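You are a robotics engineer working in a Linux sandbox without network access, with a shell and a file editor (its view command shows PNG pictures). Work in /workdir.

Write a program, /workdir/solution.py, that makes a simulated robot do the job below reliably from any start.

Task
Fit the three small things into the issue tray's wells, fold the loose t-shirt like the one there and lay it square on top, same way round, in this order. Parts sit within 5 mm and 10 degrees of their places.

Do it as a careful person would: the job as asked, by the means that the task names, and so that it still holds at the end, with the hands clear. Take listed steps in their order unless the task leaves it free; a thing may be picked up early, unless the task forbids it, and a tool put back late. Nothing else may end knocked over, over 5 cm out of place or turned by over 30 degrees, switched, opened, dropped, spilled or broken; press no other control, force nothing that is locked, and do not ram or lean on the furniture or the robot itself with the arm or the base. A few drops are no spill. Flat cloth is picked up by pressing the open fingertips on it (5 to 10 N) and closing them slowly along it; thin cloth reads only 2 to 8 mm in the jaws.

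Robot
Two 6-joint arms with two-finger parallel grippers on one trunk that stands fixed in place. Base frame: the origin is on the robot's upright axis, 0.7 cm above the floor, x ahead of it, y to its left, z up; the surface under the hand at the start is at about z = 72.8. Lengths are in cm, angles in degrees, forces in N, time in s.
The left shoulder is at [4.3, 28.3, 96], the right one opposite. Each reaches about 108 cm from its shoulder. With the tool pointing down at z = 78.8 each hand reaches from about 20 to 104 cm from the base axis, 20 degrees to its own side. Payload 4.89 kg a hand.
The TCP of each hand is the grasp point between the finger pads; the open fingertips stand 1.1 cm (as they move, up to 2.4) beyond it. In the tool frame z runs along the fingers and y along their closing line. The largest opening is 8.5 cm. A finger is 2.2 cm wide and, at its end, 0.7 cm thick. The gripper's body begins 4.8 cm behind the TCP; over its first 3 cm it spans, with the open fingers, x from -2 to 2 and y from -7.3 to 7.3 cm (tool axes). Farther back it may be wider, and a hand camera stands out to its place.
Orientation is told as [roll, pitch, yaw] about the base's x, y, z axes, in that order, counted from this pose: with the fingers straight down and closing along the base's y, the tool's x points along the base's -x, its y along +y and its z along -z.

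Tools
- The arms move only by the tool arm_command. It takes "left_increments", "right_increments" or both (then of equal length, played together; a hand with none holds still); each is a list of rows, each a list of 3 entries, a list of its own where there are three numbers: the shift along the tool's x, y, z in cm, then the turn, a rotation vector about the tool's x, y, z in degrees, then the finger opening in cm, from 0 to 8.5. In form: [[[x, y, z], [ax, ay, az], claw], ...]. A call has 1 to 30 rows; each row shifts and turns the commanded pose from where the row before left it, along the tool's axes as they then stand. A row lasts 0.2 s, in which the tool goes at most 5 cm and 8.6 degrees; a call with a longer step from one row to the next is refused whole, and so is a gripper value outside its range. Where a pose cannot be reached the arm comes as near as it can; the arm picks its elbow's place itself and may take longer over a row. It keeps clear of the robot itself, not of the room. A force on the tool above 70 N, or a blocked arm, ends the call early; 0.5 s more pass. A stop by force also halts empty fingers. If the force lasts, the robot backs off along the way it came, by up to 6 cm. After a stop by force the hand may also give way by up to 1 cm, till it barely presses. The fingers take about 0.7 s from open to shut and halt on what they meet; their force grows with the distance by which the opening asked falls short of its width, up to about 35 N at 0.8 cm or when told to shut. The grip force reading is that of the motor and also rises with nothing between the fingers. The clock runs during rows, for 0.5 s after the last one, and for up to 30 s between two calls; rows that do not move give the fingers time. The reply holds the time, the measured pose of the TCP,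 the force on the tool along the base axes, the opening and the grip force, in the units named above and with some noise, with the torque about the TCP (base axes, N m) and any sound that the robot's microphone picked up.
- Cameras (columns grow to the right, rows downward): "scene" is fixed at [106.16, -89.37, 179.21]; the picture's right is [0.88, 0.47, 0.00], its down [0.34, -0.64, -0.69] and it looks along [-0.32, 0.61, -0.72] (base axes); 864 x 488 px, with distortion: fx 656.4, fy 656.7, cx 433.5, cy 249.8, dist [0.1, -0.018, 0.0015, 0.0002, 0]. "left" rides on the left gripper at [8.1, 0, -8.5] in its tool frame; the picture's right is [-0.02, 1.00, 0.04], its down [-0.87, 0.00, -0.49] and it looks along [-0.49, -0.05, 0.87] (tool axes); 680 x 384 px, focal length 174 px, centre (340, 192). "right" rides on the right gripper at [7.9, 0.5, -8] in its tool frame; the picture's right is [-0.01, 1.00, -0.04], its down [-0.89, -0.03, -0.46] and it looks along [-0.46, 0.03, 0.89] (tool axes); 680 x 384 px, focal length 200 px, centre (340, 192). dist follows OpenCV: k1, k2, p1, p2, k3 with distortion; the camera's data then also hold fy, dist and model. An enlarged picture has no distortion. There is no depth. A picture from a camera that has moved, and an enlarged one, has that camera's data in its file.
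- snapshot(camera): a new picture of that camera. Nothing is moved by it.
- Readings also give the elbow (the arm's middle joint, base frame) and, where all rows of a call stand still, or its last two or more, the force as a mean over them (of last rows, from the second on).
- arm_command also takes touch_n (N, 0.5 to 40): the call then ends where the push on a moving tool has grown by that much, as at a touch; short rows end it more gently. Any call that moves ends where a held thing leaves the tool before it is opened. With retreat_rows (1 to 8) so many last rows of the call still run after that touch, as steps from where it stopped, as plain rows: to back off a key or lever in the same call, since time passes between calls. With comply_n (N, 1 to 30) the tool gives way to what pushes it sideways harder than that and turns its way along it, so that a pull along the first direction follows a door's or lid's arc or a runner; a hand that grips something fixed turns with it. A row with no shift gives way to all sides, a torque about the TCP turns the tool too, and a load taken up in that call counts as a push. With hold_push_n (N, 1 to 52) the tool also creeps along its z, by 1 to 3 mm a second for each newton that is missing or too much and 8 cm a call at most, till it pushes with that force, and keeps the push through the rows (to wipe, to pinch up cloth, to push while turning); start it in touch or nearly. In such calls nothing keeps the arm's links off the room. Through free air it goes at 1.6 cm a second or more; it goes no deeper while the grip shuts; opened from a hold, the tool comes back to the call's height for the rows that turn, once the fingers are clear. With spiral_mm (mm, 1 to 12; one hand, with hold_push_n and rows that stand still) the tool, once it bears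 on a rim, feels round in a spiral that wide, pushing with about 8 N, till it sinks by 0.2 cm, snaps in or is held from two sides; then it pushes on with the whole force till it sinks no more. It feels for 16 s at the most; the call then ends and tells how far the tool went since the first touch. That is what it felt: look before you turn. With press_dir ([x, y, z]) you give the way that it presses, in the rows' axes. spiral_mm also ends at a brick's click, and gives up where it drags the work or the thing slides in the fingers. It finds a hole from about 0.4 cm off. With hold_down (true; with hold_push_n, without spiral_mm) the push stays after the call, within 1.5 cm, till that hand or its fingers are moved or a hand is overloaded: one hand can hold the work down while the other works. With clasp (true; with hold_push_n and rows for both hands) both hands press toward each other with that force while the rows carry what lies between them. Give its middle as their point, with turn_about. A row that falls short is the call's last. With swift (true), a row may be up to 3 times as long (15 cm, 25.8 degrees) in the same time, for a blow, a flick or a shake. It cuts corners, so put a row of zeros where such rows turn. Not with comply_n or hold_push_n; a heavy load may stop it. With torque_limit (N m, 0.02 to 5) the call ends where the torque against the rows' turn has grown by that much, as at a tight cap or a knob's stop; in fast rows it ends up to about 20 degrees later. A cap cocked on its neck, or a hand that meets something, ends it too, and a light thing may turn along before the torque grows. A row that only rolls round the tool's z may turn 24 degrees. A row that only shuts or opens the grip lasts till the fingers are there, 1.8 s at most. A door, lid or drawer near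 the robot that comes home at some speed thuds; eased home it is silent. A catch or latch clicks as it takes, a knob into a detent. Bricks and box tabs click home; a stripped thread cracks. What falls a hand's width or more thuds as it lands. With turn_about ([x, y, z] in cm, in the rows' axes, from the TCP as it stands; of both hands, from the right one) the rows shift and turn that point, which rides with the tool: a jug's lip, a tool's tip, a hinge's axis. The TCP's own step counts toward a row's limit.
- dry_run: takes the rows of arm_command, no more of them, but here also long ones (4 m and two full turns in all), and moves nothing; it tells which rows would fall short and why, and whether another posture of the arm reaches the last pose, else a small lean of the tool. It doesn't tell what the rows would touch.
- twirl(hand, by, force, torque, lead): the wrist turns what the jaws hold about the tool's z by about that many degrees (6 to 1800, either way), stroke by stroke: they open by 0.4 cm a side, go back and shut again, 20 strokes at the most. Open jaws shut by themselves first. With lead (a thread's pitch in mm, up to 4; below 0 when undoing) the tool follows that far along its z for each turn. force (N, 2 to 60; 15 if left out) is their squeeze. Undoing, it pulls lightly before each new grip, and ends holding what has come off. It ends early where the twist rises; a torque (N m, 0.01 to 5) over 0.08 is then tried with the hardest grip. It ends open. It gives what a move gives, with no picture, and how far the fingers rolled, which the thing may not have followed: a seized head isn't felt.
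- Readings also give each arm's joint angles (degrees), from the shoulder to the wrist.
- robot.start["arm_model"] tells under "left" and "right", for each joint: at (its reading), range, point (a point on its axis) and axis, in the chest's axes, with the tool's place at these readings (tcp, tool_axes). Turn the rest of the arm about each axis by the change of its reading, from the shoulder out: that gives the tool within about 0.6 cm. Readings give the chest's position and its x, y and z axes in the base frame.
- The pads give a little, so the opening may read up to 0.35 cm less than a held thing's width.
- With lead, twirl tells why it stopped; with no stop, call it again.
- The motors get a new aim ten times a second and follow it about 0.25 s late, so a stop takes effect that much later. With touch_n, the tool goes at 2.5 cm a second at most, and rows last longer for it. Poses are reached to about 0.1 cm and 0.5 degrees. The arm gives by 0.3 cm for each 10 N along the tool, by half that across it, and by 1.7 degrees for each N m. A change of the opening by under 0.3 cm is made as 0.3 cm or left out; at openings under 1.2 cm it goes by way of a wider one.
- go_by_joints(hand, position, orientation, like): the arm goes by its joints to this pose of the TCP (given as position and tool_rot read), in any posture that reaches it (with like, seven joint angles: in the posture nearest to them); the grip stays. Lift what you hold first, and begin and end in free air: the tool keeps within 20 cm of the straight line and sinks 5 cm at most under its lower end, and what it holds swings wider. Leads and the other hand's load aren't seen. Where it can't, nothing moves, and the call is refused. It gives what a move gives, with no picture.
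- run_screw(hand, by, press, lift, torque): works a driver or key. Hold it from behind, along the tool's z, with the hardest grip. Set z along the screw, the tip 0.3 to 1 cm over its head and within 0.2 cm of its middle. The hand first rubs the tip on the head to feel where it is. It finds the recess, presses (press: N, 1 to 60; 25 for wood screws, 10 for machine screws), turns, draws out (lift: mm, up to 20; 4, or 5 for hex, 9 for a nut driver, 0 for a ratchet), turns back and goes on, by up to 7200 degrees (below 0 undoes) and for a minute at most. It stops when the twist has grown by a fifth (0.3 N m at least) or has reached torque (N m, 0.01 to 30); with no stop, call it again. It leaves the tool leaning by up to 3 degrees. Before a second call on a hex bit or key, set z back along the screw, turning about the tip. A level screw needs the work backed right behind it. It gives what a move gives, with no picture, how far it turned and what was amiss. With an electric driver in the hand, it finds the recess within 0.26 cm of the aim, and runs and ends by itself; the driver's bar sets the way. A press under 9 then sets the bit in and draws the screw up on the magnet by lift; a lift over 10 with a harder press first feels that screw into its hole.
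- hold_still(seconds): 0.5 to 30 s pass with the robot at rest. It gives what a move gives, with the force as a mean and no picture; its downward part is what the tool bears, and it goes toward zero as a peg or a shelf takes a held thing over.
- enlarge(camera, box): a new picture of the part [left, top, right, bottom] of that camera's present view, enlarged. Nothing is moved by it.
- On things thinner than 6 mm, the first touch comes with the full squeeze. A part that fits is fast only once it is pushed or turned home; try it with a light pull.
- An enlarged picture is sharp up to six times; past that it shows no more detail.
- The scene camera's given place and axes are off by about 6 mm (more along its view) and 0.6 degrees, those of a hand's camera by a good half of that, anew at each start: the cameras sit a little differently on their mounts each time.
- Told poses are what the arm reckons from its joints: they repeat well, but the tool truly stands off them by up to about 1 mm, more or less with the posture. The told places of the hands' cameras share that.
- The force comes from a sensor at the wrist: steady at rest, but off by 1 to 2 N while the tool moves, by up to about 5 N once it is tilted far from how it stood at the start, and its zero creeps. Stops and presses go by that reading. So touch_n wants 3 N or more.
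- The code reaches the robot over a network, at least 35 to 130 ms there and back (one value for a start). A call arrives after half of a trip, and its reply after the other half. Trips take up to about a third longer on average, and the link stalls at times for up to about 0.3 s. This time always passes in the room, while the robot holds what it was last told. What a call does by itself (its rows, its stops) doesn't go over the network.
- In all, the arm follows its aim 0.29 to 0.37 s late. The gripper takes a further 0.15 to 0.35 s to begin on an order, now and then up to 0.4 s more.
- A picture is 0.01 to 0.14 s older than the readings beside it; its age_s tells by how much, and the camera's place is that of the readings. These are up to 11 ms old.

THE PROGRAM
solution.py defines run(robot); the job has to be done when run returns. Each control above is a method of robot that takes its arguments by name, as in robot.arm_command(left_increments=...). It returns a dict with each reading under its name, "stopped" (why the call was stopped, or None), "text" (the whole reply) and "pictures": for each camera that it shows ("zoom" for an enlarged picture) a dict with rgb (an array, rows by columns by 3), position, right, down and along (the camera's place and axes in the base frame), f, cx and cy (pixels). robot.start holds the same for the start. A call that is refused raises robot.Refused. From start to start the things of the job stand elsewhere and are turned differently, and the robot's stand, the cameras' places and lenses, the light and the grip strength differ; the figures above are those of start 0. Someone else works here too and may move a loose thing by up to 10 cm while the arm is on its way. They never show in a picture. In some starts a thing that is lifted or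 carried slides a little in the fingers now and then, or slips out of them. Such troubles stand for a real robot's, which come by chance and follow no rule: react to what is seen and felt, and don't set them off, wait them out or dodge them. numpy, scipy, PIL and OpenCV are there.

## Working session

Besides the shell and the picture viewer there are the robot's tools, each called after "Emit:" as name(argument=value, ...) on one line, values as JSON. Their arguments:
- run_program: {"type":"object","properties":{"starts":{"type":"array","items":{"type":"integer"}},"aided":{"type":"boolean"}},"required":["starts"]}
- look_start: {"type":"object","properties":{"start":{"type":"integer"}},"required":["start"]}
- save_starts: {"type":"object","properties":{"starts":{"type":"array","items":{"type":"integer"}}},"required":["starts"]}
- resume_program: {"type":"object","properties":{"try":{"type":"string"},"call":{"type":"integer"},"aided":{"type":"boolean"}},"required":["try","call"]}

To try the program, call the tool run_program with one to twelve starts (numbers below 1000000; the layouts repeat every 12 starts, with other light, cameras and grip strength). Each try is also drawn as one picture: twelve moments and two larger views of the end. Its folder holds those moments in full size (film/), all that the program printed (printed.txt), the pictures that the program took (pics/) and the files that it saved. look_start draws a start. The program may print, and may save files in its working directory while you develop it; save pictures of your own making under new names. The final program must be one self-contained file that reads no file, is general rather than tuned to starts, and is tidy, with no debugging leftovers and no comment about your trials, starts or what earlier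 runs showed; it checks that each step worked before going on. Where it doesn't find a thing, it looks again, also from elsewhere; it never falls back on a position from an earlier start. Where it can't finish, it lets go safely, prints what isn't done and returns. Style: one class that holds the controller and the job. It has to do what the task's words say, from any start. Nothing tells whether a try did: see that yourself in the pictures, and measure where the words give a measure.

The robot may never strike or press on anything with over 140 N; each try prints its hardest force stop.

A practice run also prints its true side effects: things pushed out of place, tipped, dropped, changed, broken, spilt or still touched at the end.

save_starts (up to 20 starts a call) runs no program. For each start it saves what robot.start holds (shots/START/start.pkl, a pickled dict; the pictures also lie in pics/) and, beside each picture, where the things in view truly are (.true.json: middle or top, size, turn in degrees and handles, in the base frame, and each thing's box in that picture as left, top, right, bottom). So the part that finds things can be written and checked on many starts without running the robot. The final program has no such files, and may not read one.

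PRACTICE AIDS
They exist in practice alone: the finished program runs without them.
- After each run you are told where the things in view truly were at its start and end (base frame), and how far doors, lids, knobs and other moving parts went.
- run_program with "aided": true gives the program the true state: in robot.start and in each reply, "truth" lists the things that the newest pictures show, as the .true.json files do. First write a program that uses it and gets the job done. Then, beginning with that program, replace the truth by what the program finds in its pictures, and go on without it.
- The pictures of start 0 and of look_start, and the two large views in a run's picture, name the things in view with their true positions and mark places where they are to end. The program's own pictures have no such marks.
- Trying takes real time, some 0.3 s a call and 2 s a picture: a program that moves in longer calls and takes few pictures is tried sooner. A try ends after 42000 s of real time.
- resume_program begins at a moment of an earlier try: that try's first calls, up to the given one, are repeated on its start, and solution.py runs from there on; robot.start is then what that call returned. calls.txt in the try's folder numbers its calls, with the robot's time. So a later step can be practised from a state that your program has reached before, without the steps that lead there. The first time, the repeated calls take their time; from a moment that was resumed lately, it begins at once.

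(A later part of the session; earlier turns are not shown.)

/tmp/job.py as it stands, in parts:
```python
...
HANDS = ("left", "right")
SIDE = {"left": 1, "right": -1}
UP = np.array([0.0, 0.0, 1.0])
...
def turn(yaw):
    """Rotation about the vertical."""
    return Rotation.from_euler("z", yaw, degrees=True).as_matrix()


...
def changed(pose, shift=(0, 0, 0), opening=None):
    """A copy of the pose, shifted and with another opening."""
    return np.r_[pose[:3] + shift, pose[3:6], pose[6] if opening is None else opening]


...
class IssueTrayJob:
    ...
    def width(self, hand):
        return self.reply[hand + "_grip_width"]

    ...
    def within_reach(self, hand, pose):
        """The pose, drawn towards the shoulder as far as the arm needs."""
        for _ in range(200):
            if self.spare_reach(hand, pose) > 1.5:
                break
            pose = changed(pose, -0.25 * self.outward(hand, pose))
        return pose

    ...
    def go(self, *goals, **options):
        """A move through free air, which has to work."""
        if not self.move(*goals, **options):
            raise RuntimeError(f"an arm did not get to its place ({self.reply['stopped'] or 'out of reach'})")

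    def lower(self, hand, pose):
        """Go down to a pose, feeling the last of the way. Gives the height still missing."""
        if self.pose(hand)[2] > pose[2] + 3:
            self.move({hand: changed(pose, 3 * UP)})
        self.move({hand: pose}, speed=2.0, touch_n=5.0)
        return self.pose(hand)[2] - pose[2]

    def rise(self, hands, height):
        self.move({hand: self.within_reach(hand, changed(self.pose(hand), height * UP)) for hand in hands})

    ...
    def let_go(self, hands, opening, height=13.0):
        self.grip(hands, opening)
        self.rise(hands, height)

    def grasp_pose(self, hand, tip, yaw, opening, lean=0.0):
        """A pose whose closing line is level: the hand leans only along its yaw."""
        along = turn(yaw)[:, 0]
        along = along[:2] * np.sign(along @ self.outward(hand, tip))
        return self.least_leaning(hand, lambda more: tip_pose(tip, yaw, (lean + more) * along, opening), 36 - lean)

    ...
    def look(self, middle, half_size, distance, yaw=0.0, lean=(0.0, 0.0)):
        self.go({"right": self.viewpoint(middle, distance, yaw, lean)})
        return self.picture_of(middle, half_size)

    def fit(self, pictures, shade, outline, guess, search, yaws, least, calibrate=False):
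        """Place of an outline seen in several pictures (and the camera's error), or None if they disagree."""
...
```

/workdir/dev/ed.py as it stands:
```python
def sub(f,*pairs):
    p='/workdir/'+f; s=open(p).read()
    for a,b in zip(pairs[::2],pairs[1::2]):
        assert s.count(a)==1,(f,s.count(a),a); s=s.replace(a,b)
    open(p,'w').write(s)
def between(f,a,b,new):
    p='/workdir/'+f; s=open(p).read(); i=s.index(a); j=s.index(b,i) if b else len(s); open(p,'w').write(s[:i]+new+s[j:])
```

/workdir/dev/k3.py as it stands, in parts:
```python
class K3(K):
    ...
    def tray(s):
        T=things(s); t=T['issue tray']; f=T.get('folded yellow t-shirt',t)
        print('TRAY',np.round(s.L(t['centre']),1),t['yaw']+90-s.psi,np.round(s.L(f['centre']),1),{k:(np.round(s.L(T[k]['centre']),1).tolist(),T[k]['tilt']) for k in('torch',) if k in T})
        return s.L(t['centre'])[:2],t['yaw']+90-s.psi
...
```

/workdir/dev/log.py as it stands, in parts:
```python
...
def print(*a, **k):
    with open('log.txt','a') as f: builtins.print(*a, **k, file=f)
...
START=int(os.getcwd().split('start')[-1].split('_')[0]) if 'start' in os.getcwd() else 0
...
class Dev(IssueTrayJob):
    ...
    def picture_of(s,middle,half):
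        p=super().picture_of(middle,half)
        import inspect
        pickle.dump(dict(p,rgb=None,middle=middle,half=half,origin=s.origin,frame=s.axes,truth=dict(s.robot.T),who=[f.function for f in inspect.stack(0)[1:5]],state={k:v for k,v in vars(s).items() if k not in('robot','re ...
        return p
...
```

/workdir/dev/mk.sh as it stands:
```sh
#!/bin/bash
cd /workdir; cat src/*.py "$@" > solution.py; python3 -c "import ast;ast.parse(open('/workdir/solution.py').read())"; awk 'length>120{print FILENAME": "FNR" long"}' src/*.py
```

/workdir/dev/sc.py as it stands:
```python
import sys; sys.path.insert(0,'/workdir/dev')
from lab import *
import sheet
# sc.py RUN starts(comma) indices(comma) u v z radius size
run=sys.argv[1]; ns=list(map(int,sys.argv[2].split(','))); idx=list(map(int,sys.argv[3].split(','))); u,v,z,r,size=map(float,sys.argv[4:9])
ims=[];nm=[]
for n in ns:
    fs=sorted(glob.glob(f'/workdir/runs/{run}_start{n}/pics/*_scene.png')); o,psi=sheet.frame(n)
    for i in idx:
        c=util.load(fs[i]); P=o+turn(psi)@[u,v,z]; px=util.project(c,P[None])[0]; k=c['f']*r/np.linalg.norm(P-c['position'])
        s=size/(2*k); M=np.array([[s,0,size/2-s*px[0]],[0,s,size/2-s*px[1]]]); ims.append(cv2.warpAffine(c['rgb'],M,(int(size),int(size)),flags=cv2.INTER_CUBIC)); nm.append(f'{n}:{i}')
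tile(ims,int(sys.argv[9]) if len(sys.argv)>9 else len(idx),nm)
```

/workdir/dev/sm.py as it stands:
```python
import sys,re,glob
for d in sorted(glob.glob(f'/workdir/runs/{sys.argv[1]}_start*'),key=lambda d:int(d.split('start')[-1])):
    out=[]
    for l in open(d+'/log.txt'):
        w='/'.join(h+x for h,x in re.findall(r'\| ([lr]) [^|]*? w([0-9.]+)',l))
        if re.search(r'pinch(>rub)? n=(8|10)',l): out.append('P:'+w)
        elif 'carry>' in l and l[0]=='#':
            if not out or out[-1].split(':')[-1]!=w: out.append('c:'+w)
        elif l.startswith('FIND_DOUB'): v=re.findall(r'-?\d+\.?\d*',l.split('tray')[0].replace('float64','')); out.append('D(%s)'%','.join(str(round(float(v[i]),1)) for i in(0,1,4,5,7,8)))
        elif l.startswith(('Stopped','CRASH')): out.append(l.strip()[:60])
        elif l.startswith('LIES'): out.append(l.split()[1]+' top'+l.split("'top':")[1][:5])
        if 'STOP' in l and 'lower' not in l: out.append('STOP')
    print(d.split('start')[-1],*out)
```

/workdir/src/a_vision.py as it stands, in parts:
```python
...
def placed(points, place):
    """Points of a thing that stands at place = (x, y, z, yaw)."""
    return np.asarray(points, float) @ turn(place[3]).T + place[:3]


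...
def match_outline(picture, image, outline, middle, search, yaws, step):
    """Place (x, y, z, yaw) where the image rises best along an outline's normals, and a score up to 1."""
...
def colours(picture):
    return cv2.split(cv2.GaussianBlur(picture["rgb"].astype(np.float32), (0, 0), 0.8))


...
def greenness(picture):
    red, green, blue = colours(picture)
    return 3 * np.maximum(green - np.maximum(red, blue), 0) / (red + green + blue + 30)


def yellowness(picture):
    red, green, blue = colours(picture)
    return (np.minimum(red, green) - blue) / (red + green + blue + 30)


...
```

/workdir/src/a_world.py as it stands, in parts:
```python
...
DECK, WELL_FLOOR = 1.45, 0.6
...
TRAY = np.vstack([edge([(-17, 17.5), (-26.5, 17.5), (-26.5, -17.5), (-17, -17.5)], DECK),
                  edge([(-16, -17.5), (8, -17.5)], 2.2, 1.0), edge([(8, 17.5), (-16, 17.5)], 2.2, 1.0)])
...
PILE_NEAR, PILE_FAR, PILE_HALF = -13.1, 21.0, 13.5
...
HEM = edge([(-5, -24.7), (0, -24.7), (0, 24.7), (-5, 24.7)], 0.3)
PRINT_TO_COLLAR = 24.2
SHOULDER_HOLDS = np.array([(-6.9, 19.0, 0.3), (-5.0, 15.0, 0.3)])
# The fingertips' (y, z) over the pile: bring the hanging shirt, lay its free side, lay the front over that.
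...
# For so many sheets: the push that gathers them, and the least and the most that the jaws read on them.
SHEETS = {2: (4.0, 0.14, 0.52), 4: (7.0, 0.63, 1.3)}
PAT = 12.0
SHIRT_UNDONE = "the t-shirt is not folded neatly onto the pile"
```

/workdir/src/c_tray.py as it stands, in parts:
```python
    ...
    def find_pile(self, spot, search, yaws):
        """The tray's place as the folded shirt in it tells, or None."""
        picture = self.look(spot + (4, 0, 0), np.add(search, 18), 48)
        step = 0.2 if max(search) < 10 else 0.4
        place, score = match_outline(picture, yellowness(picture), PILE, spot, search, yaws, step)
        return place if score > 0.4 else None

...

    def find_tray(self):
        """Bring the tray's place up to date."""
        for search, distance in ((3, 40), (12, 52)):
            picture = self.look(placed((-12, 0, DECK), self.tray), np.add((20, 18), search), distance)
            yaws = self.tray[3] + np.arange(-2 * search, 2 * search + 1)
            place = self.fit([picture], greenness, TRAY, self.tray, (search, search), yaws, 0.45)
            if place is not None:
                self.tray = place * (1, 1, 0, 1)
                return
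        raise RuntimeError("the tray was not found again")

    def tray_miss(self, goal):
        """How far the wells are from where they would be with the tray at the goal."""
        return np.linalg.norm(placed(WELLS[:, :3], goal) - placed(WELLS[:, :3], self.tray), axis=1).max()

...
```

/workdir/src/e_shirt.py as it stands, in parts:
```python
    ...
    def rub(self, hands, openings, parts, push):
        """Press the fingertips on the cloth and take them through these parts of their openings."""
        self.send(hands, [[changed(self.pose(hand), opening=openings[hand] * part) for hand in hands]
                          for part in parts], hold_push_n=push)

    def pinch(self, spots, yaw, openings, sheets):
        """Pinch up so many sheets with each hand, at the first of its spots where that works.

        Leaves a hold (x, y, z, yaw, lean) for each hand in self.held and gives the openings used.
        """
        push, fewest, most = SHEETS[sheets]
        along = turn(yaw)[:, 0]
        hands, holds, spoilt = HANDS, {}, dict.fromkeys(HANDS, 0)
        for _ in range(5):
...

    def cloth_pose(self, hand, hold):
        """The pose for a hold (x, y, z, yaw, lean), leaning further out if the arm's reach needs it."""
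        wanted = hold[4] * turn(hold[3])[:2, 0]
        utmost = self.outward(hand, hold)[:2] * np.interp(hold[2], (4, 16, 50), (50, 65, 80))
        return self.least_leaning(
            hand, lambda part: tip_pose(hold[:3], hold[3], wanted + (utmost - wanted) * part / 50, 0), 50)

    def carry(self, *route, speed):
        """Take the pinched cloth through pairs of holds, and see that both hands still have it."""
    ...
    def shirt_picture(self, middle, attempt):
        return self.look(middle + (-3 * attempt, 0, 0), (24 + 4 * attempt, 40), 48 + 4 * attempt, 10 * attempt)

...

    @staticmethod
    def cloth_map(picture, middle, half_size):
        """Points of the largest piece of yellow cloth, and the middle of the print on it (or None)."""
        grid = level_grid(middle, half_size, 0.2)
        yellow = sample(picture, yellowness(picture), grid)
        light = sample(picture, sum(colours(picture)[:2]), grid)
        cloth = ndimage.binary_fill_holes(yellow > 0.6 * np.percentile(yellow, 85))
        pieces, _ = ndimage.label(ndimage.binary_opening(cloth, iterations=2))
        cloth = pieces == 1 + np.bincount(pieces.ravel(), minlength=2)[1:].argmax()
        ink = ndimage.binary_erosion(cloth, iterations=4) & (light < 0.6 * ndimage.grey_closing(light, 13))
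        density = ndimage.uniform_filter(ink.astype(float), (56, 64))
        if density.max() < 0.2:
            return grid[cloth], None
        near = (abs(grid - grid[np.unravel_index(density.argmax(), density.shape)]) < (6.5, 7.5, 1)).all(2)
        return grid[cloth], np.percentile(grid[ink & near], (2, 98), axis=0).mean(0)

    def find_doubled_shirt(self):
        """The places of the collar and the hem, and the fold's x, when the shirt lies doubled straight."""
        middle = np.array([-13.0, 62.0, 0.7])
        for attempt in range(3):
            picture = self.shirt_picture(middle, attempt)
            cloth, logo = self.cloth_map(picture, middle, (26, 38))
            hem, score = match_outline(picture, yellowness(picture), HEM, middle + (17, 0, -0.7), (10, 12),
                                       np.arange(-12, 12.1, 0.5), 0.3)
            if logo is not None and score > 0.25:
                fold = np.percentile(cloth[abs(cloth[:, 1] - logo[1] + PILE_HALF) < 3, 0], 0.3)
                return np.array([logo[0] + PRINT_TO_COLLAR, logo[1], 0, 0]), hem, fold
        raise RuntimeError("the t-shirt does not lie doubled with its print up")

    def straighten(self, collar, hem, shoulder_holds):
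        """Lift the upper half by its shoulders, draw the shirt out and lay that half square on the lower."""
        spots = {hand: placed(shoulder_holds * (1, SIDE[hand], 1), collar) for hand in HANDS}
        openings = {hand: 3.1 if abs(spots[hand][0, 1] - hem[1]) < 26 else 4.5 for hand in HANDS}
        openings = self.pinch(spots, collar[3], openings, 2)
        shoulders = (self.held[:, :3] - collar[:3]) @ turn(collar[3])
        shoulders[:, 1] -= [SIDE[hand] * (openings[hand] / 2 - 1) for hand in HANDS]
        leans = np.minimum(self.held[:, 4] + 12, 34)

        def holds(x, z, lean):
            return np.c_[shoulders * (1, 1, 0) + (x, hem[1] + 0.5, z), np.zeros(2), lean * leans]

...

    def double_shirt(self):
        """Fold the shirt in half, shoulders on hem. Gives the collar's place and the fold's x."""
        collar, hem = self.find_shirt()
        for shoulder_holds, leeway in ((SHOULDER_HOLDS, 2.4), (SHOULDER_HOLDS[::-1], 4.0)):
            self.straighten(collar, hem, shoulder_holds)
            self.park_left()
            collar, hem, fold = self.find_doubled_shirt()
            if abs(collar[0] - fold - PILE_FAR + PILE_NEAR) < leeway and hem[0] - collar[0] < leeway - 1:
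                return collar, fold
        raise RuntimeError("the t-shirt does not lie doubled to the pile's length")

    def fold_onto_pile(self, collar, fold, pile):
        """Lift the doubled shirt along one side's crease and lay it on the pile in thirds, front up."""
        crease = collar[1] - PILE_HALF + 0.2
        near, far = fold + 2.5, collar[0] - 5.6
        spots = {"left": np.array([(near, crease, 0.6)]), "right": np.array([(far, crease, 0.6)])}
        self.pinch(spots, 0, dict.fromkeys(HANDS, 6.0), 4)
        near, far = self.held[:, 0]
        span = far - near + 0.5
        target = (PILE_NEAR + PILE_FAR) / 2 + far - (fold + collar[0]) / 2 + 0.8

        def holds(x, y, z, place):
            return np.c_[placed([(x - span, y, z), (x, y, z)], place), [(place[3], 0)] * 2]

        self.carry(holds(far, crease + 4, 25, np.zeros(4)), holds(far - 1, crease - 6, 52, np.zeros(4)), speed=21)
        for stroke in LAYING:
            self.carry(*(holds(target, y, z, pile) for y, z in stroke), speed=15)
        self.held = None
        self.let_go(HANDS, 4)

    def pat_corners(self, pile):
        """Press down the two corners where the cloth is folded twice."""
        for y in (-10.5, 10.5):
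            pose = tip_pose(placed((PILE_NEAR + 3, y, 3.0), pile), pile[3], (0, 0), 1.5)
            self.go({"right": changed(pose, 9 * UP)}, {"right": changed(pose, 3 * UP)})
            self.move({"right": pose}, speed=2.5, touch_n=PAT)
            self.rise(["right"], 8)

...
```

```bash
cd /workdir; python3 - <<'EOF'
import sys; sys.path.insert(0,'dev')
from ed import *
E='src/e_shirt.py'
between(E,'    def pinch(','    def cloth_pose','''    def pinch(self, spots, yaw, leans, openings, sheets):
        """Pinch up so many sheets with each hand, at the first of its spots where that works.

        Leaves a hold (x, y, z, yaw, lean) for each hand in self.held and gives the openings used.
        """
        push, fewest, most = SHEETS[sheets]
        hands, holds, spoilt = HANDS, {}, dict.fromkeys(HANDS, 0)
        for _ in range(6):
            poses = {}
            for hand in hands:
                tip = spots[hand][spoilt[hand] % len(spots[hand])]
                poses[hand] = self.grasp_pose(hand, tip + 0.5 * UP, yaw, openings[hand], leans[hand])
                holds[hand] = np.r_[tip, yaw, poses[hand][4:6] @ turn(yaw)[:2, 0]]
            self.go({hand: self.within_reach(hand, changed(poses[hand], 6 * UP)) for hand in hands})
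            self.go(poses)
            self.rub(hands, openings, np.r_[1, 1, 1, np.linspace(1, 0, sheets + 3)], push)
            hands = [hand for hand in hands if not fewest <= self.width(hand) <= most]
            if not hands:
                self.held = np.array([holds[hand] for hand in HANDS])
                return openings
            too_many = [hand for hand in hands if self.width(hand) > most]
            self.rub(hands, openings, (0.25, 0.5, 0.75, 1), 4.0)  # spreads the ridge flat again
            self.rise(hands, 4)
            push += 0 if too_many else 0.5
            for hand in hands:
                spoilt[hand] += hand in too_many
                openings = {**openings, hand: openings[hand] + (-0.5 if hand in too_many else 0.3)}
        self.let_go(HANDS, 3.0)
        raise RuntimeError("the t-shirt could not be pinched up")

''')
between(E,'    def find_doubled_shirt(','    def double_shirt','''    @staticmethod
    def find_hem(picture, y):
        """The hem's place if it lies flat and straight where the shirt has been drawn to, else None."""
        hem, score = match_outline(picture, yellowness(picture), HEM, np.array([4.5, y, 0.0]), (5, 7),
                                   np.arange(-10, 10.1, 0.5), 0.3)
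        return hem if score > 0.3 else None

    def find_doubled_shirt(self):
        """The places of the collar and the hem, and the fold's x, when the shirt lies doubled straight."""
        middle = np.array([-13.0, 62.0, 0.7])
        for attempt in range(3):
            picture = self.shirt_picture(middle, attempt)
            cloth, logo = self.cloth_map(picture, middle, (26, 38))
            if logo is not None:
                collar = np.array([logo[0] + PRINT_TO_COLLAR, logo[1], 0, 0])
                hem = self.find_hem(picture, logo[1])
                fold = np.percentile(cloth[abs(cloth[:, 1] - logo[1] + PILE_HALF) < 3, 0], 0.3)
                return collar, collar if hem is None else hem, fold
        raise RuntimeError("the t-shirt does not lie doubled with its print up")

    def straighten(self, collar, hem, shoulder_holds):
        """Lift the upper half by its shoulders, draw the shirt out and lay that half square on the lower."""
        spots = {hand: placed(shoulder_holds * (1, SIDE[hand], 1), collar) for hand in HANDS}
        openings = {hand: 3.4 if abs(spots[hand][0, 1] - hem[1]) < 26 else 4.5 for hand in HANDS}
        openings = self.pinch(spots, collar[3], dict.fromkeys(HANDS, 0.0), openings, 2)
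        shoulders = (self.held[:, :3] - collar[:3]) @ turn(collar[3])
        shoulders[:, 1] -= [SIDE[hand] * (openings[hand] / 2 - 1) for hand in HANDS]
        leans = np.minimum(self.held[:, 4] + 12, 34)

        def holds(x, z, lean):
            return np.c_[shoulders * (1, 1, 0) + (x, hem[1] + 0.5, z), np.zeros(2), lean * np.ones(2)]

        self.carry(self.held * (1, 1, 1, 0.7, 1) + (-9, 4, 16, 0, 0), holds(-12.5, 26, 5), speed=20)
        for last in (False, False, True):
            self.carry(holds(-32, 22, 15), speed=20)
            if last or self.find_hem(self.picture_of((4.5, hem[1], 0), (10, 34)), hem[1]) is not None:
                break
            self.carry(holds(-20, 50, 40), holds(-5, 67, 50), *[holds(13, 66, 70)] * 4, speed=20)
            self.carry(holds(15, 59, 70), holds(-20, 26, 20), speed=18)
        self.carry(holds(-17.5, 24, 15), holds(-3, 14, leans), holds(7, 2, leans), speed=18)
        self.held = None
        self.let_go(HANDS, 3.5)

''')
sub(E,'''        near, far = self.held[:, 0]
''','',"fold + 2.5, collar","fold + 2.8, collar","self.pinch(spots, 0, dict.fromkeys(HANDS, 6.0), 4)",
 'self.pinch(spots, 0, {"left": 20.0, "right": 0.0}, {"left": 6.0, "right": 6.6}, 4)',
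 "[(place[3], 0)] * 2]","[place[3]] * 2, (20, 0)]",
 "touch_n=PAT","touch_n=12.0")
sub('src/a_world.py','(-6.9, 19.0, 0.3), (-5.0, 15.0, 0.3)','(-7.3, 19.0, 0.3), (-5.6, 15.0, 0.3)','{2: (4.0, 0.14, 0.52), 4: (7.0, 0.63, 1.3)}','{2: (4.0, 0.22, 0.5), 4: (10.0, 0.56, 1.3)}','PAT = 12.0\n','')
sub('src/a_vision.py','''    red, green, blue = colours(picture)
    return 3 * np.maximum(green - np.maximum(red, blue), 0) / (red + green + blue + 30)''','''    red, green, blue = np.log(np.add(colours(picture), 20))
    return 0.65 * (2 * green - red - blue)''')
between('src/c_tray.py','    def find_tray','    def tray_miss','''    def find_tray(self):
        """Bring the tray's place up to date."""
        guess = self.tray
        for distance in (40, 46, 52):
            picture = self.look(placed((-12, 0, DECK), guess), (23, 21), distance)
            place = self.fit([picture], greenness, TRAY, guess, (3, 3), guess[3] + np.arange(-6, 7), 0.47)
            if place is not None:
                self.tray = place * (1, 1, 0, 1)
                return
            pile = self.find_pile(self.tray[:3], (14, 14), self.tray[3] + np.arange(-24, 25))
            guess = self.tray if pile is None else pile
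        raise RuntimeError("the tray was not found again")

''')
EOF
cat > dev/c5.py <<'EOF'
FORCE={'n':int(START%4==0)}
def find_hem(s,picture,y):
    hem,score=match_outline(picture,yellowness(picture),HEM,np.array([4.5,y,0.0]),(5,7),np.arange(-10,10.1,0.5),0.3); print('HEMSEEN',hem,round(float(score),2))
    if FORCE['n']: FORCE['n']-=1; return None
    return hem if score>0.2 else None
Dev.find_hem=find_hem
EOF
dev/mk.sh dev/log.py dev/c5.py; python3 dev/fake2.py 16 "[(.65,.4),(3,3),(.1,.4),(3,3),(.35,.4),(.65,.65)]"; grep -c HEMSEEN /tmp/fake/x_start16/log.txt
```

```text
FIND_TRAY None tray [0.43 0.03 0.   0.65] true [ -0.04   0.21  -0.05 -89.33   0.  ]
#126 [3s t=172.8] tidy_up>go n=2 | r [-8.8, -0.3, 35.9, -0.0, -0.0, -0.0] F[0.0, 0.0, 0.0] w8.5
Not done: the torch is not in its well; the log book is not in its well; the earpiece case is not in its well; the t-shirt is not folded neatly onto the pile
16 t 172.8
3
```

Emit:
run_program(starts=[96,97,98,99,100,101,102,103,104,105,106,107], aided=true)

```text
start 96: the program ran to its end; ended at 271 s after 156 calls; force stops 0; side effects: none; picture: runs/018_start96/film.png
truly, at the start (base frame, cm): log book middle [69.2, 30.0, 73.7], turned -82.0 degrees; earpiece case middle [94.9, -23.9, 74.0], turned -130.0 degrees; torch middle [85.1, -25.2, 77.5], turned -109.0 degrees; yellow t-shirt middle [86.3, 11.0, 73.3], its own corners (two of the hem, then the upper outer ends) [[110.0, 36.6, 73.0], [105.1, -12.9, 73.0], [70.3, -24.4, 73.1], [103.9, 39.1, 73.1]], the middle of its top edge [98.7, 1.0, 73.4], 61% lying open; issue tray middle [85.1, -47.3, 73.9], turned -96.0 degrees
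truly, at the end (base frame, cm): log book middle [64.6, -35.5, 74.3], turned -96.0 degrees; earpiece case middle [63.4, -46.5, 74.6], turned -95.0 degrees; torch middle [62.3, -56.4, 78.1], turned -109.0 degrees; yellow t-shirt middle [89.4, -42.6, 77.0], its own corners (two of the hem, then the upper outer ends) [[104.3, -50.3, 75.3], [104.9, -50.4, 76.0], [93.8, -38.1, 76.8], [92.9, -54.0, 75.3]], the middle of its top edge [105.7, -45.6, 76.2], 20% lying open; issue tray middle [85.0, -47.6, 73.9], turned -96.0 degrees; folded yellow t-shirt middle [89.7, -47.9, 74.2]

start 97: the program ran to its end; ended at 245 s after 151 calls; force stops 0; side effects: none; picture: runs/018_start97/film.png
truly, at the start (base frame, cm): log book middle [65.4, 26.2, 75.1], turned -97.0 degrees; earpiece case middle [93.4, -15.4, 75.4], turned -85.0 degrees; torch middle [80.3, -20.1, 78.8], turned -106.0 degrees; yellow t-shirt middle [84.3, 16.4, 74.7], its own corners (two of the hem, then the upper outer ends) [[106.5, 43.4, 74.4], [104.5, -6.3, 74.4], [70.5, -19.8, 74.5], [100.2, 45.5, 74.5]], the middle of its top edge [97.3, 7.1, 74.8], 61% lying open; issue tray middle [86.6, -41.9, 75.3], turned -92.0 degrees; folded yellow t-shirt middle [91.2, -42.0, 75.5]
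truly, at the end (base frame, cm): log book middle [65.3, -31.0, 75.7], turned -92.0 degrees; earpiece case middle [65.0, -42.0, 76.0], turned -95.0 degrees; torch middle [64.4, -52.0, 79.4], turned -106.0 degrees; yellow t-shirt middle [89.6, -37.5, 78.6], its own corners (two of the hem, then the upper outer ends) [[104.7, -44.3, 76.7], [104.8, -44.7, 77.5], [94.3, -33.8, 79.2], [94.9, -48.2, 76.6]], the middle of its top edge [106.0, -38.5, 79.8], 19% lying open; issue tray middle [86.4, -41.9, 75.3], turned -92.0 degrees; folded yellow t-shirt middle [91.0, -42.1, 75.5]

start 98: the program ran to its end; ended at 204 s after 124 calls; force stops 0; side effects: steward base was pushed out of place; staff pile was pushed out of place; picture: runs/018_start98/film.png
truly, at the start (base frame, cm): log book middle [66.8, 20.0, 74.4], turned -89.0 degrees; earpiece case middle [89.8, -24.7, 74.7], turned -105.0 degrees; torch middle [82.9, -30.4, 78.1], turned -94.0 degrees; yellow t-shirt middle [85.5, 6.4, 73.9], its own corners (two of the hem, then the upper outer ends) [[110.6, 30.7, 73.7], [103.0, -18.4, 73.7], [67.6, -28.0, 73.8], [104.7, 33.6, 73.8]], the middle of its top edge [97.4, -4.3, 74.1], 61% lying open; issue tray middle [81.1, -51.7, 74.6], turned -99.0 degrees; folded yellow t-shirt middle [85.7, -52.4, 74.8]
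truly, at the end (base frame, cm): log book middle [52.1, -24.0, 75.0], turned -98.0 degrees; earpiece case middle [50.6, -34.9, 75.3], turned -97.0 degrees; torch middle [49.3, -44.9, 78.7], turned -93.0 degrees; yellow t-shirt middle [75.2, -37.6, 77.2], its own corners (two of the hem, then the upper outer ends) [[91.2, -39.3, 76.0], [91.1, -46.1, 76.0], [79.3, -32.1, 77.1], [80.6, -42.8, 75.9]], the middle of its top edge [90.6, -39.9, 77.1], 25% lying open; issue tray middle [72.2, -36.8, 74.6], turned -98.0 degrees; folded yellow t-shirt middle [76.8, -37.5, 74.8]

start 99: the program ran to its end; ended at 263 s after 156 calls; force stops 0; side effects: none; picture: runs/018_start99/film.png
truly, at the start (base frame, cm): log book middle [70.0, 30.8, 74.4], turned -92.0 degrees; earpiece case middle [93.0, -20.7, 74.7], turned -58.0 degrees; torch middle [85.4, -22.4, 78.1], turned -106.0 degrees; yellow t-shirt middle [86.6, 10.9, 73.9], its own corners (two of the hem, then the upper outer ends) [[109.6, 37.2, 73.7], [106.1, -12.4, 73.7], [71.6, -24.8, 73.8], [103.4, 39.5, 73.8]], the middle of its top edge [99.3, 1.2, 74.1], 61% lying open
truly, at the end (base frame, cm): log book middle [66.1, -35.8, 75.0], turned -94.0 degrees; earpiece case middle [65.2, -46.9, 75.3], turned -96.0 degrees; torch middle [64.4, -56.9, 78.7], turned -107.0 degrees; yellow t-shirt middle [90.0, -42.1, 77.7], its own corners (two of the hem, then the upper outer ends) [[103.7, -50.5, 76.0], [103.6, -52.4, 77.1], [92.0, -39.5, 76.7], [96.9, -54.7, 76.3]], the middle of its top edge [105.8, -49.3, 76.7], 20% lying open; issue tray middle [86.9, -47.5, 74.6], turned -94.0 degrees; folded yellow t-shirt middle [91.5, -47.8, 74.8]; new speaker middle [80.2, 53.2,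 74.1], turned -141.0 degrees

start 100: the program ran to its end; ended at 236 s after 138 calls; force stops 0; side effects: none; picture: runs/018_start100/film.png
truly, at the start (base frame, cm): log book middle [65.4, 29.3, 73.5], turned -78.0 degrees; earpiece case middle [95.2, -19.6, 73.8], turned -79.0 degrees; torch middle [86.1, -20.9, 77.3], turned -125.0 degrees; yellow t-shirt middle [85.5, 14.5, 73.1], its own corners (two of the hem, then the upper outer ends) [[107.2, 41.9, 72.8], [106.1, -7.8, 72.8], [72.2, -21.9, 72.9], [100.9, 43.9, 72.9]], the middle of its top edge [98.6, 5.5, 73.2], 61% lying open; issue tray middle [88.7, -43.6, 73.7], turned -91.0 degrees; folded yellow t-shirt middle [93.3, -43.7, 74.0]
truly, at the end (base frame, cm): log book middle [67.3, -33.1, 74.1], turned -91.0 degrees; earpiece case middle [67.1, -43.9, 74.4], turned -93.0 degrees; torch middle [67.1, -54.1, 77.9], turned -124.0 degrees; yellow t-shirt middle [91.7, -39.0, 77.0], its own corners (two of the hem, then the upper outer ends) [[106.4, -45.0, 75.1], [98.5, -44.3, 76.9], [90.7, -40.3, 76.9], [95.7, -48.5, 75.1]], the middle of its top edge [107.6, -39.5, 76.7], 21% lying open; issue tray middle [88.7, -43.4, 73.7], turned -91.0 degrees; folded yellow t-shirt middle [93.3, -43.5, 74.0]

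start 101: the program ran to its end; ended at 262 s after 156 calls; force stops 0; side effects: none; picture: runs/018_start101/film.png
truly, at the start (base frame, cm): log book middle [65.9, 7.2, 74.6], turned -101.0 degrees; earpiece case middle [82.2, -30.7, 74.9], turned -97.0 degrees; torch middle [89.7, -25.3, 78.3], turned -100.0 degrees; yellow t-shirt middle [85.1, 3.6, 74.2], its own corners (two of the hem, then the upper outer ends) [[110.1, 28.0, 73.9], [102.6, -21.2, 73.9], [67.2, -30.8, 74.0], [104.1, 30.8, 74.0]], the middle of its top edge [97.0, -7.1, 74.3], 61% lying open; issue tray middle [80.8, -54.5, 74.8], turned -99.0 degrees; folded yellow t-shirt middle [85.4, -55.2, 75.0]
truly, at the end (base frame, cm): log book middle [61.2, -41.4, 75.2], turned -99.0 degrees; earpiece case middle [59.5, -52.2, 75.5], turned -98.0 degrees; torch middle [58.0, -62.2, 78.9], turned -94.0 degrees; yellow t-shirt middle [82.2, -62.8, 78.7], its own corners (two of the hem, then the upper outer ends) [[97.2, -66.9, 76.1], [97.1, -66.5, 79.2], [85.5, -65.1, 78.9], [88.4, -63.8, 75.9]], the middle of its top edge [99.2, -61.6, 77.6], 14% lying open; issue tray middle [81.0, -54.6, 74.8], turned -99.0 degrees; folded yellow t-shirt middle [85.6, -55.2, 75.0]

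start 102: the program ran to its end; ended at 233 s after 136 calls; force stops 0; side effects: none; picture: runs/018_start102/film.png
truly, at the start (base frame, cm): log book middle [66.4, 18.5, 73.7], turned -77.0 degrees; earpiece case middle [87.8, -23.5, 74.0], turned -66.0 degrees; torch middle [93.2, -14.6, 77.4], turned -78.0 degrees; yellow t-shirt middle [85.9, 11.2, 73.2], its own corners (two of the hem, then the upper outer ends) [[108.6, 37.7, 72.9], [105.7, -11.9, 72.9], [71.3, -24.8, 73.0], [102.4, 40.0, 73.0]], the middle of its top edge [98.7, 1.6, 73.4], 61% lying open; issue tray middle [87.0, -47.1, 73.9], turned -93.0 degrees; folded yellow t-shirt middle [91.6, -47.4, 74.1]
truly, at the end (base frame, cm): log book middle [65.8, -35.9, 74.3], turned -94.0 degrees; earpiece case middle [65.1, -46.8, 74.6], turned -92.0 degrees; torch middle [64.6, -56.8, 78.0], turned -79.0 degrees; yellow t-shirt middle [89.7, -41.9, 76.9], its own corners (two of the hem, then the upper outer ends) [[108.0, -47.0, 75.2], [104.6, -47.9, 75.3], [93.6, -37.5, 76.8], [93.5, -53.4, 75.7]], the middle of its top edge [105.0, -44.9, 76.0], 19% lying open; issue tray middle [86.7, -47.2, 73.9], turned -94.0 degrees; folded yellow t-shirt middle [91.3, -47.5, 74.1]

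start 103: the program ran to its end; ended at 234 s after 140 calls; force stops 0; side effects: none; picture: runs/018_start103/film.png
truly, at the start (base frame, cm): log book middle [69.7, 28.1, 75.2], turned -89.0 degrees; earpiece case middle [92.0, -15.0, 75.5], turned -90.0 degrees; torch middle [85.8, -22.8, 79.0], turned -71.0 degrees; yellow t-shirt middle [85.8, 12.8, 74.8], its own corners (two of the hem, then the upper outer ends) [[108.4, 39.4, 74.5], [105.6, -10.3, 74.5], [71.3, -23.2, 74.6], [102.2, 41.6, 74.6]], the middle of its top edge [98.6, 3.3, 74.9], 61% lying open; issue tray middle [87.0, -45.5, 75.4], turned -93.0 degrees
truly, at the end (base frame, cm): log book middle [66.1, -34.2, 75.8], turned -93.0 degrees; earpiece case middle [65.4, -45.2, 76.1], turned -91.0 degrees; torch middle [65.0, -55.2, 79.6], turned -71.0 degrees; yellow t-shirt middle [89.9, -40.6, 78.6], its own corners (two of the hem, then the upper outer ends) [[103.7, -48.4, 76.8], [104.6, -47.9, 77.3], [95.2, -37.1, 77.6], [94.9, -52.3, 76.8]], the middle of its top edge [106.8, -44.2, 76.8], 20% lying open; issue tray middle [87.1, -45.5, 75.4], turned -93.0 degrees; folded yellow t-shirt middle [91.7, -45.7, 75.7]

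start 104: the program ran to its end; ended at 238 s after 138 calls; force stops 0; side effects: none; picture: runs/018_start104/film.png
truly, at the start (base frame, cm): log book middle [66.2, 16.4, 74.5], turned -117.0 degrees; earpiece case middle [83.2, -26.8, 74.8], turned -80.0 degrees; torch middle [91.2, -20.8, 78.2], turned -84.0 degrees; yellow t-shirt middle [84.6, 6.1, 74.0], its own corners (two of the hem, then the upper outer ends) [[108.9, 31.3, 73.7], [102.9, -18.1, 73.7], [67.9, -28.9, 73.9], [102.8, 33.9, 73.9]], the middle of its top edge [96.8, -4.2, 74.2], 61% lying open; issue tray middle [82.2, -52.1, 74.7], turned -97.0 degrees
truly, at the end (base frame, cm): log book middle [62.0, -39.5, 75.1], turned -97.0 degrees; earpiece case middle [60.7, -50.3, 75.4], turned -99.0 degrees; torch middle [59.4, -60.3, 78.8], turned -84.0 degrees; yellow t-shirt middle [85.8, -44.5, 78.2], its own corners (two of the hem, then the upper outer ends) [[99.8, -55.5, 76.1], [101.4, -51.2, 77.0], [89.8, -42.7, 77.6], [89.1, -57.2, 76.0]], the middle of its top edge [102.0, -46.8, 76.6], 18% lying open; issue tray middle [82.3, -52.0, 74.7], turned -97.0 degrees; folded yellow t-shirt middle [86.8, -52.5, 74.9]

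start 105: the program ran to its end; ended at 230 s after 140 calls; force stops 0; side effects: none; picture: runs/018_start105/film.png
truly, at the start (base frame, cm): log book middle [69.5, 24.8, 74.1], turned -126.0 degrees; earpiece case middle [94.9, -26.3, 74.4], turned -85.0 degrees; torch middle [85.6, -25.4, 77.8], turned -62.0 degrees; yellow t-shirt middle [87.0, 9.9, 73.6], its own corners (two of the hem, then the upper outer ends) [[111.1, 35.2, 73.3], [105.4, -14.3, 73.3], [70.4, -25.2, 73.4], [105.0, 37.7, 73.4]], the middle of its top edge [99.2, -0.3, 73.8], 61% lying open; issue tray middle [84.8, -48.4, 74.3], turned -97.0 degrees; folded yellow t-shirt middle [89.4, -48.9, 74.5]
truly, at the end (base frame, cm): log book middle [64.7, -36.1, 74.7], turned -97.0 degrees; earpiece case middle [63.3, -47.0, 75.0], turned -97.0 degrees; torch middle [61.9, -56.9, 78.4], turned -63.0 degrees; yellow t-shirt middle [87.9, -43.6, 77.4], its own corners (two of the hem, then the upper outer ends) [[100.8, -51.7, 75.6], [102.0, -53.8, 75.7], [92.4, -41.6, 76.4], [91.3, -55.8, 75.6]], the middle of its top edge [103.5, -49.5, 75.9], 20% lying open; issue tray middle [84.8, -48.4, 74.3], turned -97.0 degrees; folded yellow t-shirt middle [89.4, -49.0, 74.5]

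start 106: the program ran to its end; ended at 232 s after 136 calls; force stops 0; side effects: none; picture: runs/018_start106/film.png
truly, at the start (base frame, cm): log book middle [67.1, 31.0, 73.8], turned -67.0 degrees; earpiece case middle [91.8, -23.4, 74.1], turned -97.0 degrees; torch middle [92.1, -15.6, 77.5], turned -111.0 degrees; yellow t-shirt middle [85.5, 12.1, 73.3], its own corners (two of the hem, then the upper outer ends) [[108.2, 38.7, 73.0], [105.2, -11.0, 73.0], [70.8, -23.7, 73.2], [102.0, 40.9, 73.2]], the middle of its top edge [98.3, 2.6, 73.5], 61% lying open; issue tray middle [86.4, -46.1, 74.0], turned -94.0 degrees
truly, at the end (base frame, cm): log book middle [65.3, -34.6, 74.4], turned -93.0 degrees; earpiece case middle [64.7, -45.6, 74.7], turned -92.0 degrees; torch middle [64.2, -55.7, 78.1], turned -111.0 degrees; yellow t-shirt middle [89.8, -40.7, 77.1], its own corners (two of the hem, then the upper outer ends) [[106.5, -47.6, 75.6], [104.2, -48.8, 75.3], [93.2, -37.1, 76.1], [95.0, -52.6, 75.7]], the middle of its top edge [105.7, -45.1, 76.4], 20% lying open; issue tray middle [86.3, -45.8, 74.0], turned -93.0 degrees; folded yellow t-shirt middle [91.0, -46.0, 74.2]

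start 107: the program ran to its end; ended at 255 s after 148 calls; force stops 0; side effects: steward base was pushed out of place; staff pile was pushed out of place; picture: runs/018_start107/film.png
truly, at the start (base frame, cm): log book middle [63.8, 29.1, 74.6], turned -67.0 degrees; earpiece case middle [91.1, -9.7, 74.9], turned -97.0 degrees; torch middle [83.7, -13.4, 78.4], turned -67.0 degrees; yellow t-shirt middle [83.7, 21.4, 74.2], its own corners (two of the hem, then the upper outer ends) [[103.5, 50.1, 73.9], [105.7, 0.4, 73.9], [72.8, -15.9, 74.0], [97.1, 51.7, 74.0]], the middle of its top edge [97.4, 13.2, 74.3], 61% lying open; issue tray middle [90.7, -36.5, 74.8], turned -88.0 degrees; new speaker middle [81.3, 61.9, 74.4], turned -52.0 degrees
truly, at the end (base frame, cm): log book middle [57.2, -14.8, 75.2], turned -88.0 degrees; earpiece case middle [57.6, -25.7, 75.5], turned -83.0 degrees; torch middle [58.2, -35.7, 79.0], turned -67.0 degrees; yellow t-shirt middle [73.0, -12.5, 78.6], its own corners (two of the hem, then the upper outer ends) [[82.0, -15.7, 76.1], [89.5, -14.6, 76.2], [72.1, -17.8, 77.3], [74.8, -9.5, 75.6]], the middle of its top edge [86.9, -6.5, 74.3], 14% lying open; folded yellow t-shirt middle [83.8, -23.5, 75.0]; issue tray middle [79.2, -23.7, 74.8], turned -87.0 degrees
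```

```bash
cd /workdir; python3 dev/sm.py 018 | cut -c1-230; for d in runs/018_start*; do echo ${d##*start} $(grep -h HEMSEEN $d/log.txt | sed 's/HEMSEEN//' | tr -s ' '); done; f() { sed -e 's/\[[0-9]*s t=/[/' | cut -c1-$1; }; grep -E "carry>" runs/018_start102/log.txt | tail -4 | f 200;  grep -E "carry>" runs/017_start90/log.txt | tail -4 | f 200; grep -h -E "STOP|Stopped" runs/018_start{98,107}/log.txt | grep -v lower | f 330; python3 dev/sc.py 018 102,98 -4,-3,-2,-1 -7 20 22 40 300
```

```text
96 P:l0.23/r0.49 c:l0.2/r0.43 c:l0.2/r0.4 D(6.0,62.1,4.8,64.2,1.0,-28.0) P:l0.85/r0.76 c:l0.76/r0.72 c:l0.72/r0.72 Stopped: an arm did not get to its place (out of reach)
97 STOP P:l0.31/r0.37 D(6.2,61.7,5.1,62.6,1.0,-28.2) P:l0.85/r0.75 c:l0.75/r0.68 c:l0.68/r0.68 c:l0.65/r0.68 Stopped: an arm did not get to its place (out of reach)
98 P:l0.29/r0.29 c:l0.29/r0.23 D(6.1,62.0,4.2,63.8,1.5,-27.8) P:l0.81/r0.75 c:l0.81/r0.72 c:l0.68/r0.72 c:l0.64/r0.72 Stopped: an arm did not get to its place (out of reach) Stopped: an arm did not get to its place (out of reach)
99 P:l0.65/r0.43 P:l0.67 P:l0.19 P:l0.19 P:l0.19 P:l0.31 c:l0.31/r0.41 D(7.3,62.3,5.4,63.8,-0.5,-28.2) P:l0.77/r0.67 c:l0.67/r0.65 c:l0.65/r0.65 Stopped: an arm did not get to its place (out of reach)
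100 P:l0.31/r0.36 D(6.3,61.7,3.9,57.8,-1.0,-27.2) P:l0.73/r0.64 c:l0.67/r0.59 c:l0.64/r0.53 c:l0.59/r0.53 Stopped: an arm did not get to its place (out of reach)
101 STOP P:l0.28/r0.4 D(5.9,62.0,4.2,64.1,1.0,-28.2) P:l0.71/r0.78 c:l0.71/r0.71 c:l0.65/r0.71 Stopped: row 3 steps farther than a row can; nothing moved
102 P:l0.7/r0.41 P:l0.37 c:l0.37/r0.37 D(6.3,61.8,6.3,59.7,-4.0,-27.8) P:l0.85/r0.78 c:l0.78/r0.67 c:l0.7/r0.67 Stopped: an arm did not get to its place (out of reach)
103 P:l0.28/r0.32 D(6.2,62.2,4.2,63.1,1.5,-29.0) P:l0.72/r0.64 c:l0.72/r0.6 c:l0.68/r0.6 c:l0.64/r0.6 Stopped: an arm did not get to its place (out of reach)
104 P:l0.27/r0.41 D(6.1,62.0,4.5,63.8,0.0,-28.2) P:l0.71/r0.71 c:l0.68/r0.71 c:l0.65/r0.71 Stopped: an arm did not get to its place (out of reach)
105 P:l0.32/r0.36 D(6.1,62.0,4.2,63.5,1.5,-28.8) P:l0.8/r0.72 c:l0.8/r0.68 c:l0.76/r0.68 c:l0.72/r0.68 Stopped: an arm did not get to its place (out of reach)
106 P:l0.68/r0.31 P:l0.36 c:l0.36/r0.31 D(6.1,61.2,5.4,60.6,-0.5,-28.2) P:l0.73/r0.73 c:l0.73/r0.65 c:l0.68/r0.65 Stopped: an arm did not get to its place (out of reach)
107 P:l0.41/r0.44 c:l0.37/r0.41 D(6.1,62.1,5.1,63.0,1.0,-28.2) P:l0.68/r0.68 c:l0.65/r0.65 Stopped: an arm did not get to its place (out of reach)
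100 [ 3.3 67.4 0. 0.5] 0.27 [ 6. 67.1 0. -9. ] 0.32 [ 3.9 57.8 0. -1. ] 0.46
101 [ 4.8 67.4 0. 0.5] 0.33 [ 4.2 64.1 0. 1. ] 0.64
102 [ 6. 59.9 0. -2. ] 0.45 [ 6.3 59.67 0. -4. ] 0.75
103 [ 4.5 56.9 0. -5.5] 0.29 [ 4.2 63.1 0. 1.5] 0.57
104 [ 4.5 68. 0. -1. ] 0.37 [ 5.1 68. 0. -1. ] 0.35 [ 4.5 63.8 0. 0. ] 0.63
105 [ 4.8 61.7 0. -1.5] 0.27 [ 4.2 63.5 0. 1.5] 0.62
106 [ 4.8 64.4 0. 0.5] 0.38 [ 5.4 60.6 0. -0.5] 0.76
107 [ 5.7 62.9 0. -1. ] 0.35 [ 5.1 63. 0. 1. ] 0.69
96 [ 4.2 60.5 0. -10. ] 0.39 [ 5.4 68. 0. 0.5] 0.33 [ 4.8 64.2 0. 1. ] 0.51
97 [ 5.4 61.1 0. -1. ] 0.31 [ 5.1 62.6 0. 1. ] 0.67
98 [ 4.2 63.5 0. 0.5] 0.41 [ 4.2 63.8 0. 1.5] 0.76
99 [ 3.9 62.6 0. 2. ] 0.49 [ 5.4 63.8 0. -0.5] 0.54
#117 [199.4] carry>carry>go n=13 | l [-21.7, 28.2, 28.9, 0.8, 19.9, -0.0] F[0.7, 0.4, -0.5] w0.7 | r [4.8, 28.3, 28.8, 1.0, 11.8, 3.8] F[-2.1, 0.2, 0.0] w0.67
#119 [201.9] carry>carry>go n=12 | l [-21.7, 19.8, 23.5, 0.7, 20.1, 0.4] F[1.4, 0.3, -0.8] w0.7 | r [5.3, 19.5, 22.9, 0.4, 3.0, 0.9] F[-1.9, 0.3, 0.2] w0.67 ('NOTE', 'left hand out of reach, approache
#120 [203.7] carry>carry>go n=8 | l [-21.7, 19.5, 23.4, 0.7, 20.2, 0.4] F[1.4, 0.6, -0.3] w0.7 | r [5.3, 17.0, 21.0, 1.0, 1.7, 0.3] F[-2.3, 0.4, -0.6] w0.67 ('NOTE', 'left hand out of reach, approache
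#121 [204.7] carry>carry>go n=8 | l [-21.7, 19.3, 23.2, 0.7, 20.0, -0.1] F[2.5, 0.3, -0.4] w0.7 | r [5.3, 15.4, 19.8, 0.4, 1.1, 0.1] F[-3.1, 0.5, 1.3] w0.67 ('NOTE', 'left hand out of reach, approache
#107 [172.0] carry>carry>go n=13 | l [-26.0, 43.3, 54.2, -0.0, 6.4, -4.5] F[0.5, -0.2, -0.5] w0.73 | r [-0.9, 42.4, 54.0, 0.4, 34.0, 17.6] F[-0.4, -1.6, -3.6] w0.73
#109 [176.9] carry>carry>go n=16 | l [-21.5, 6.7, 55.4, 0.9, 44.3, -53.2] F[2.5, -1.0, -0.2] w0.65 | r [4.6, 5.3, 55.9, 0.4, 32.0, 1.8] F[-0.2, -1.3, -2.2] w0.73
#111 [180.9] carry>carry>go n=13 | l [-20.6, 28.4, 28.8, 0.4, 2.2, -1.8] F[-0.1, -0.3, 0.0] w0.52 | r [5.2, 28.3, 28.8, 0.4, 12.0, 3.5] F[-0.4, -0.2, -0.9] w0.73
#113 [184.2] carry>carry>go n=12 | l [-21.0, 4.5, 7.9, 1.0, 22.1, -26.8] F[2.0, 0.0, 1.0] w0.52 | r [6.1, 3.8, 7.6, 1.0, -0.0, -0.0] F[-0.3, 1.0, -0.8] w0.73
Stopped: an arm did not get to its place (out of reach)
Stopped: an arm did not get to its place (out of reach)
Stopped: an arm did not get to its place (out of reach)
```

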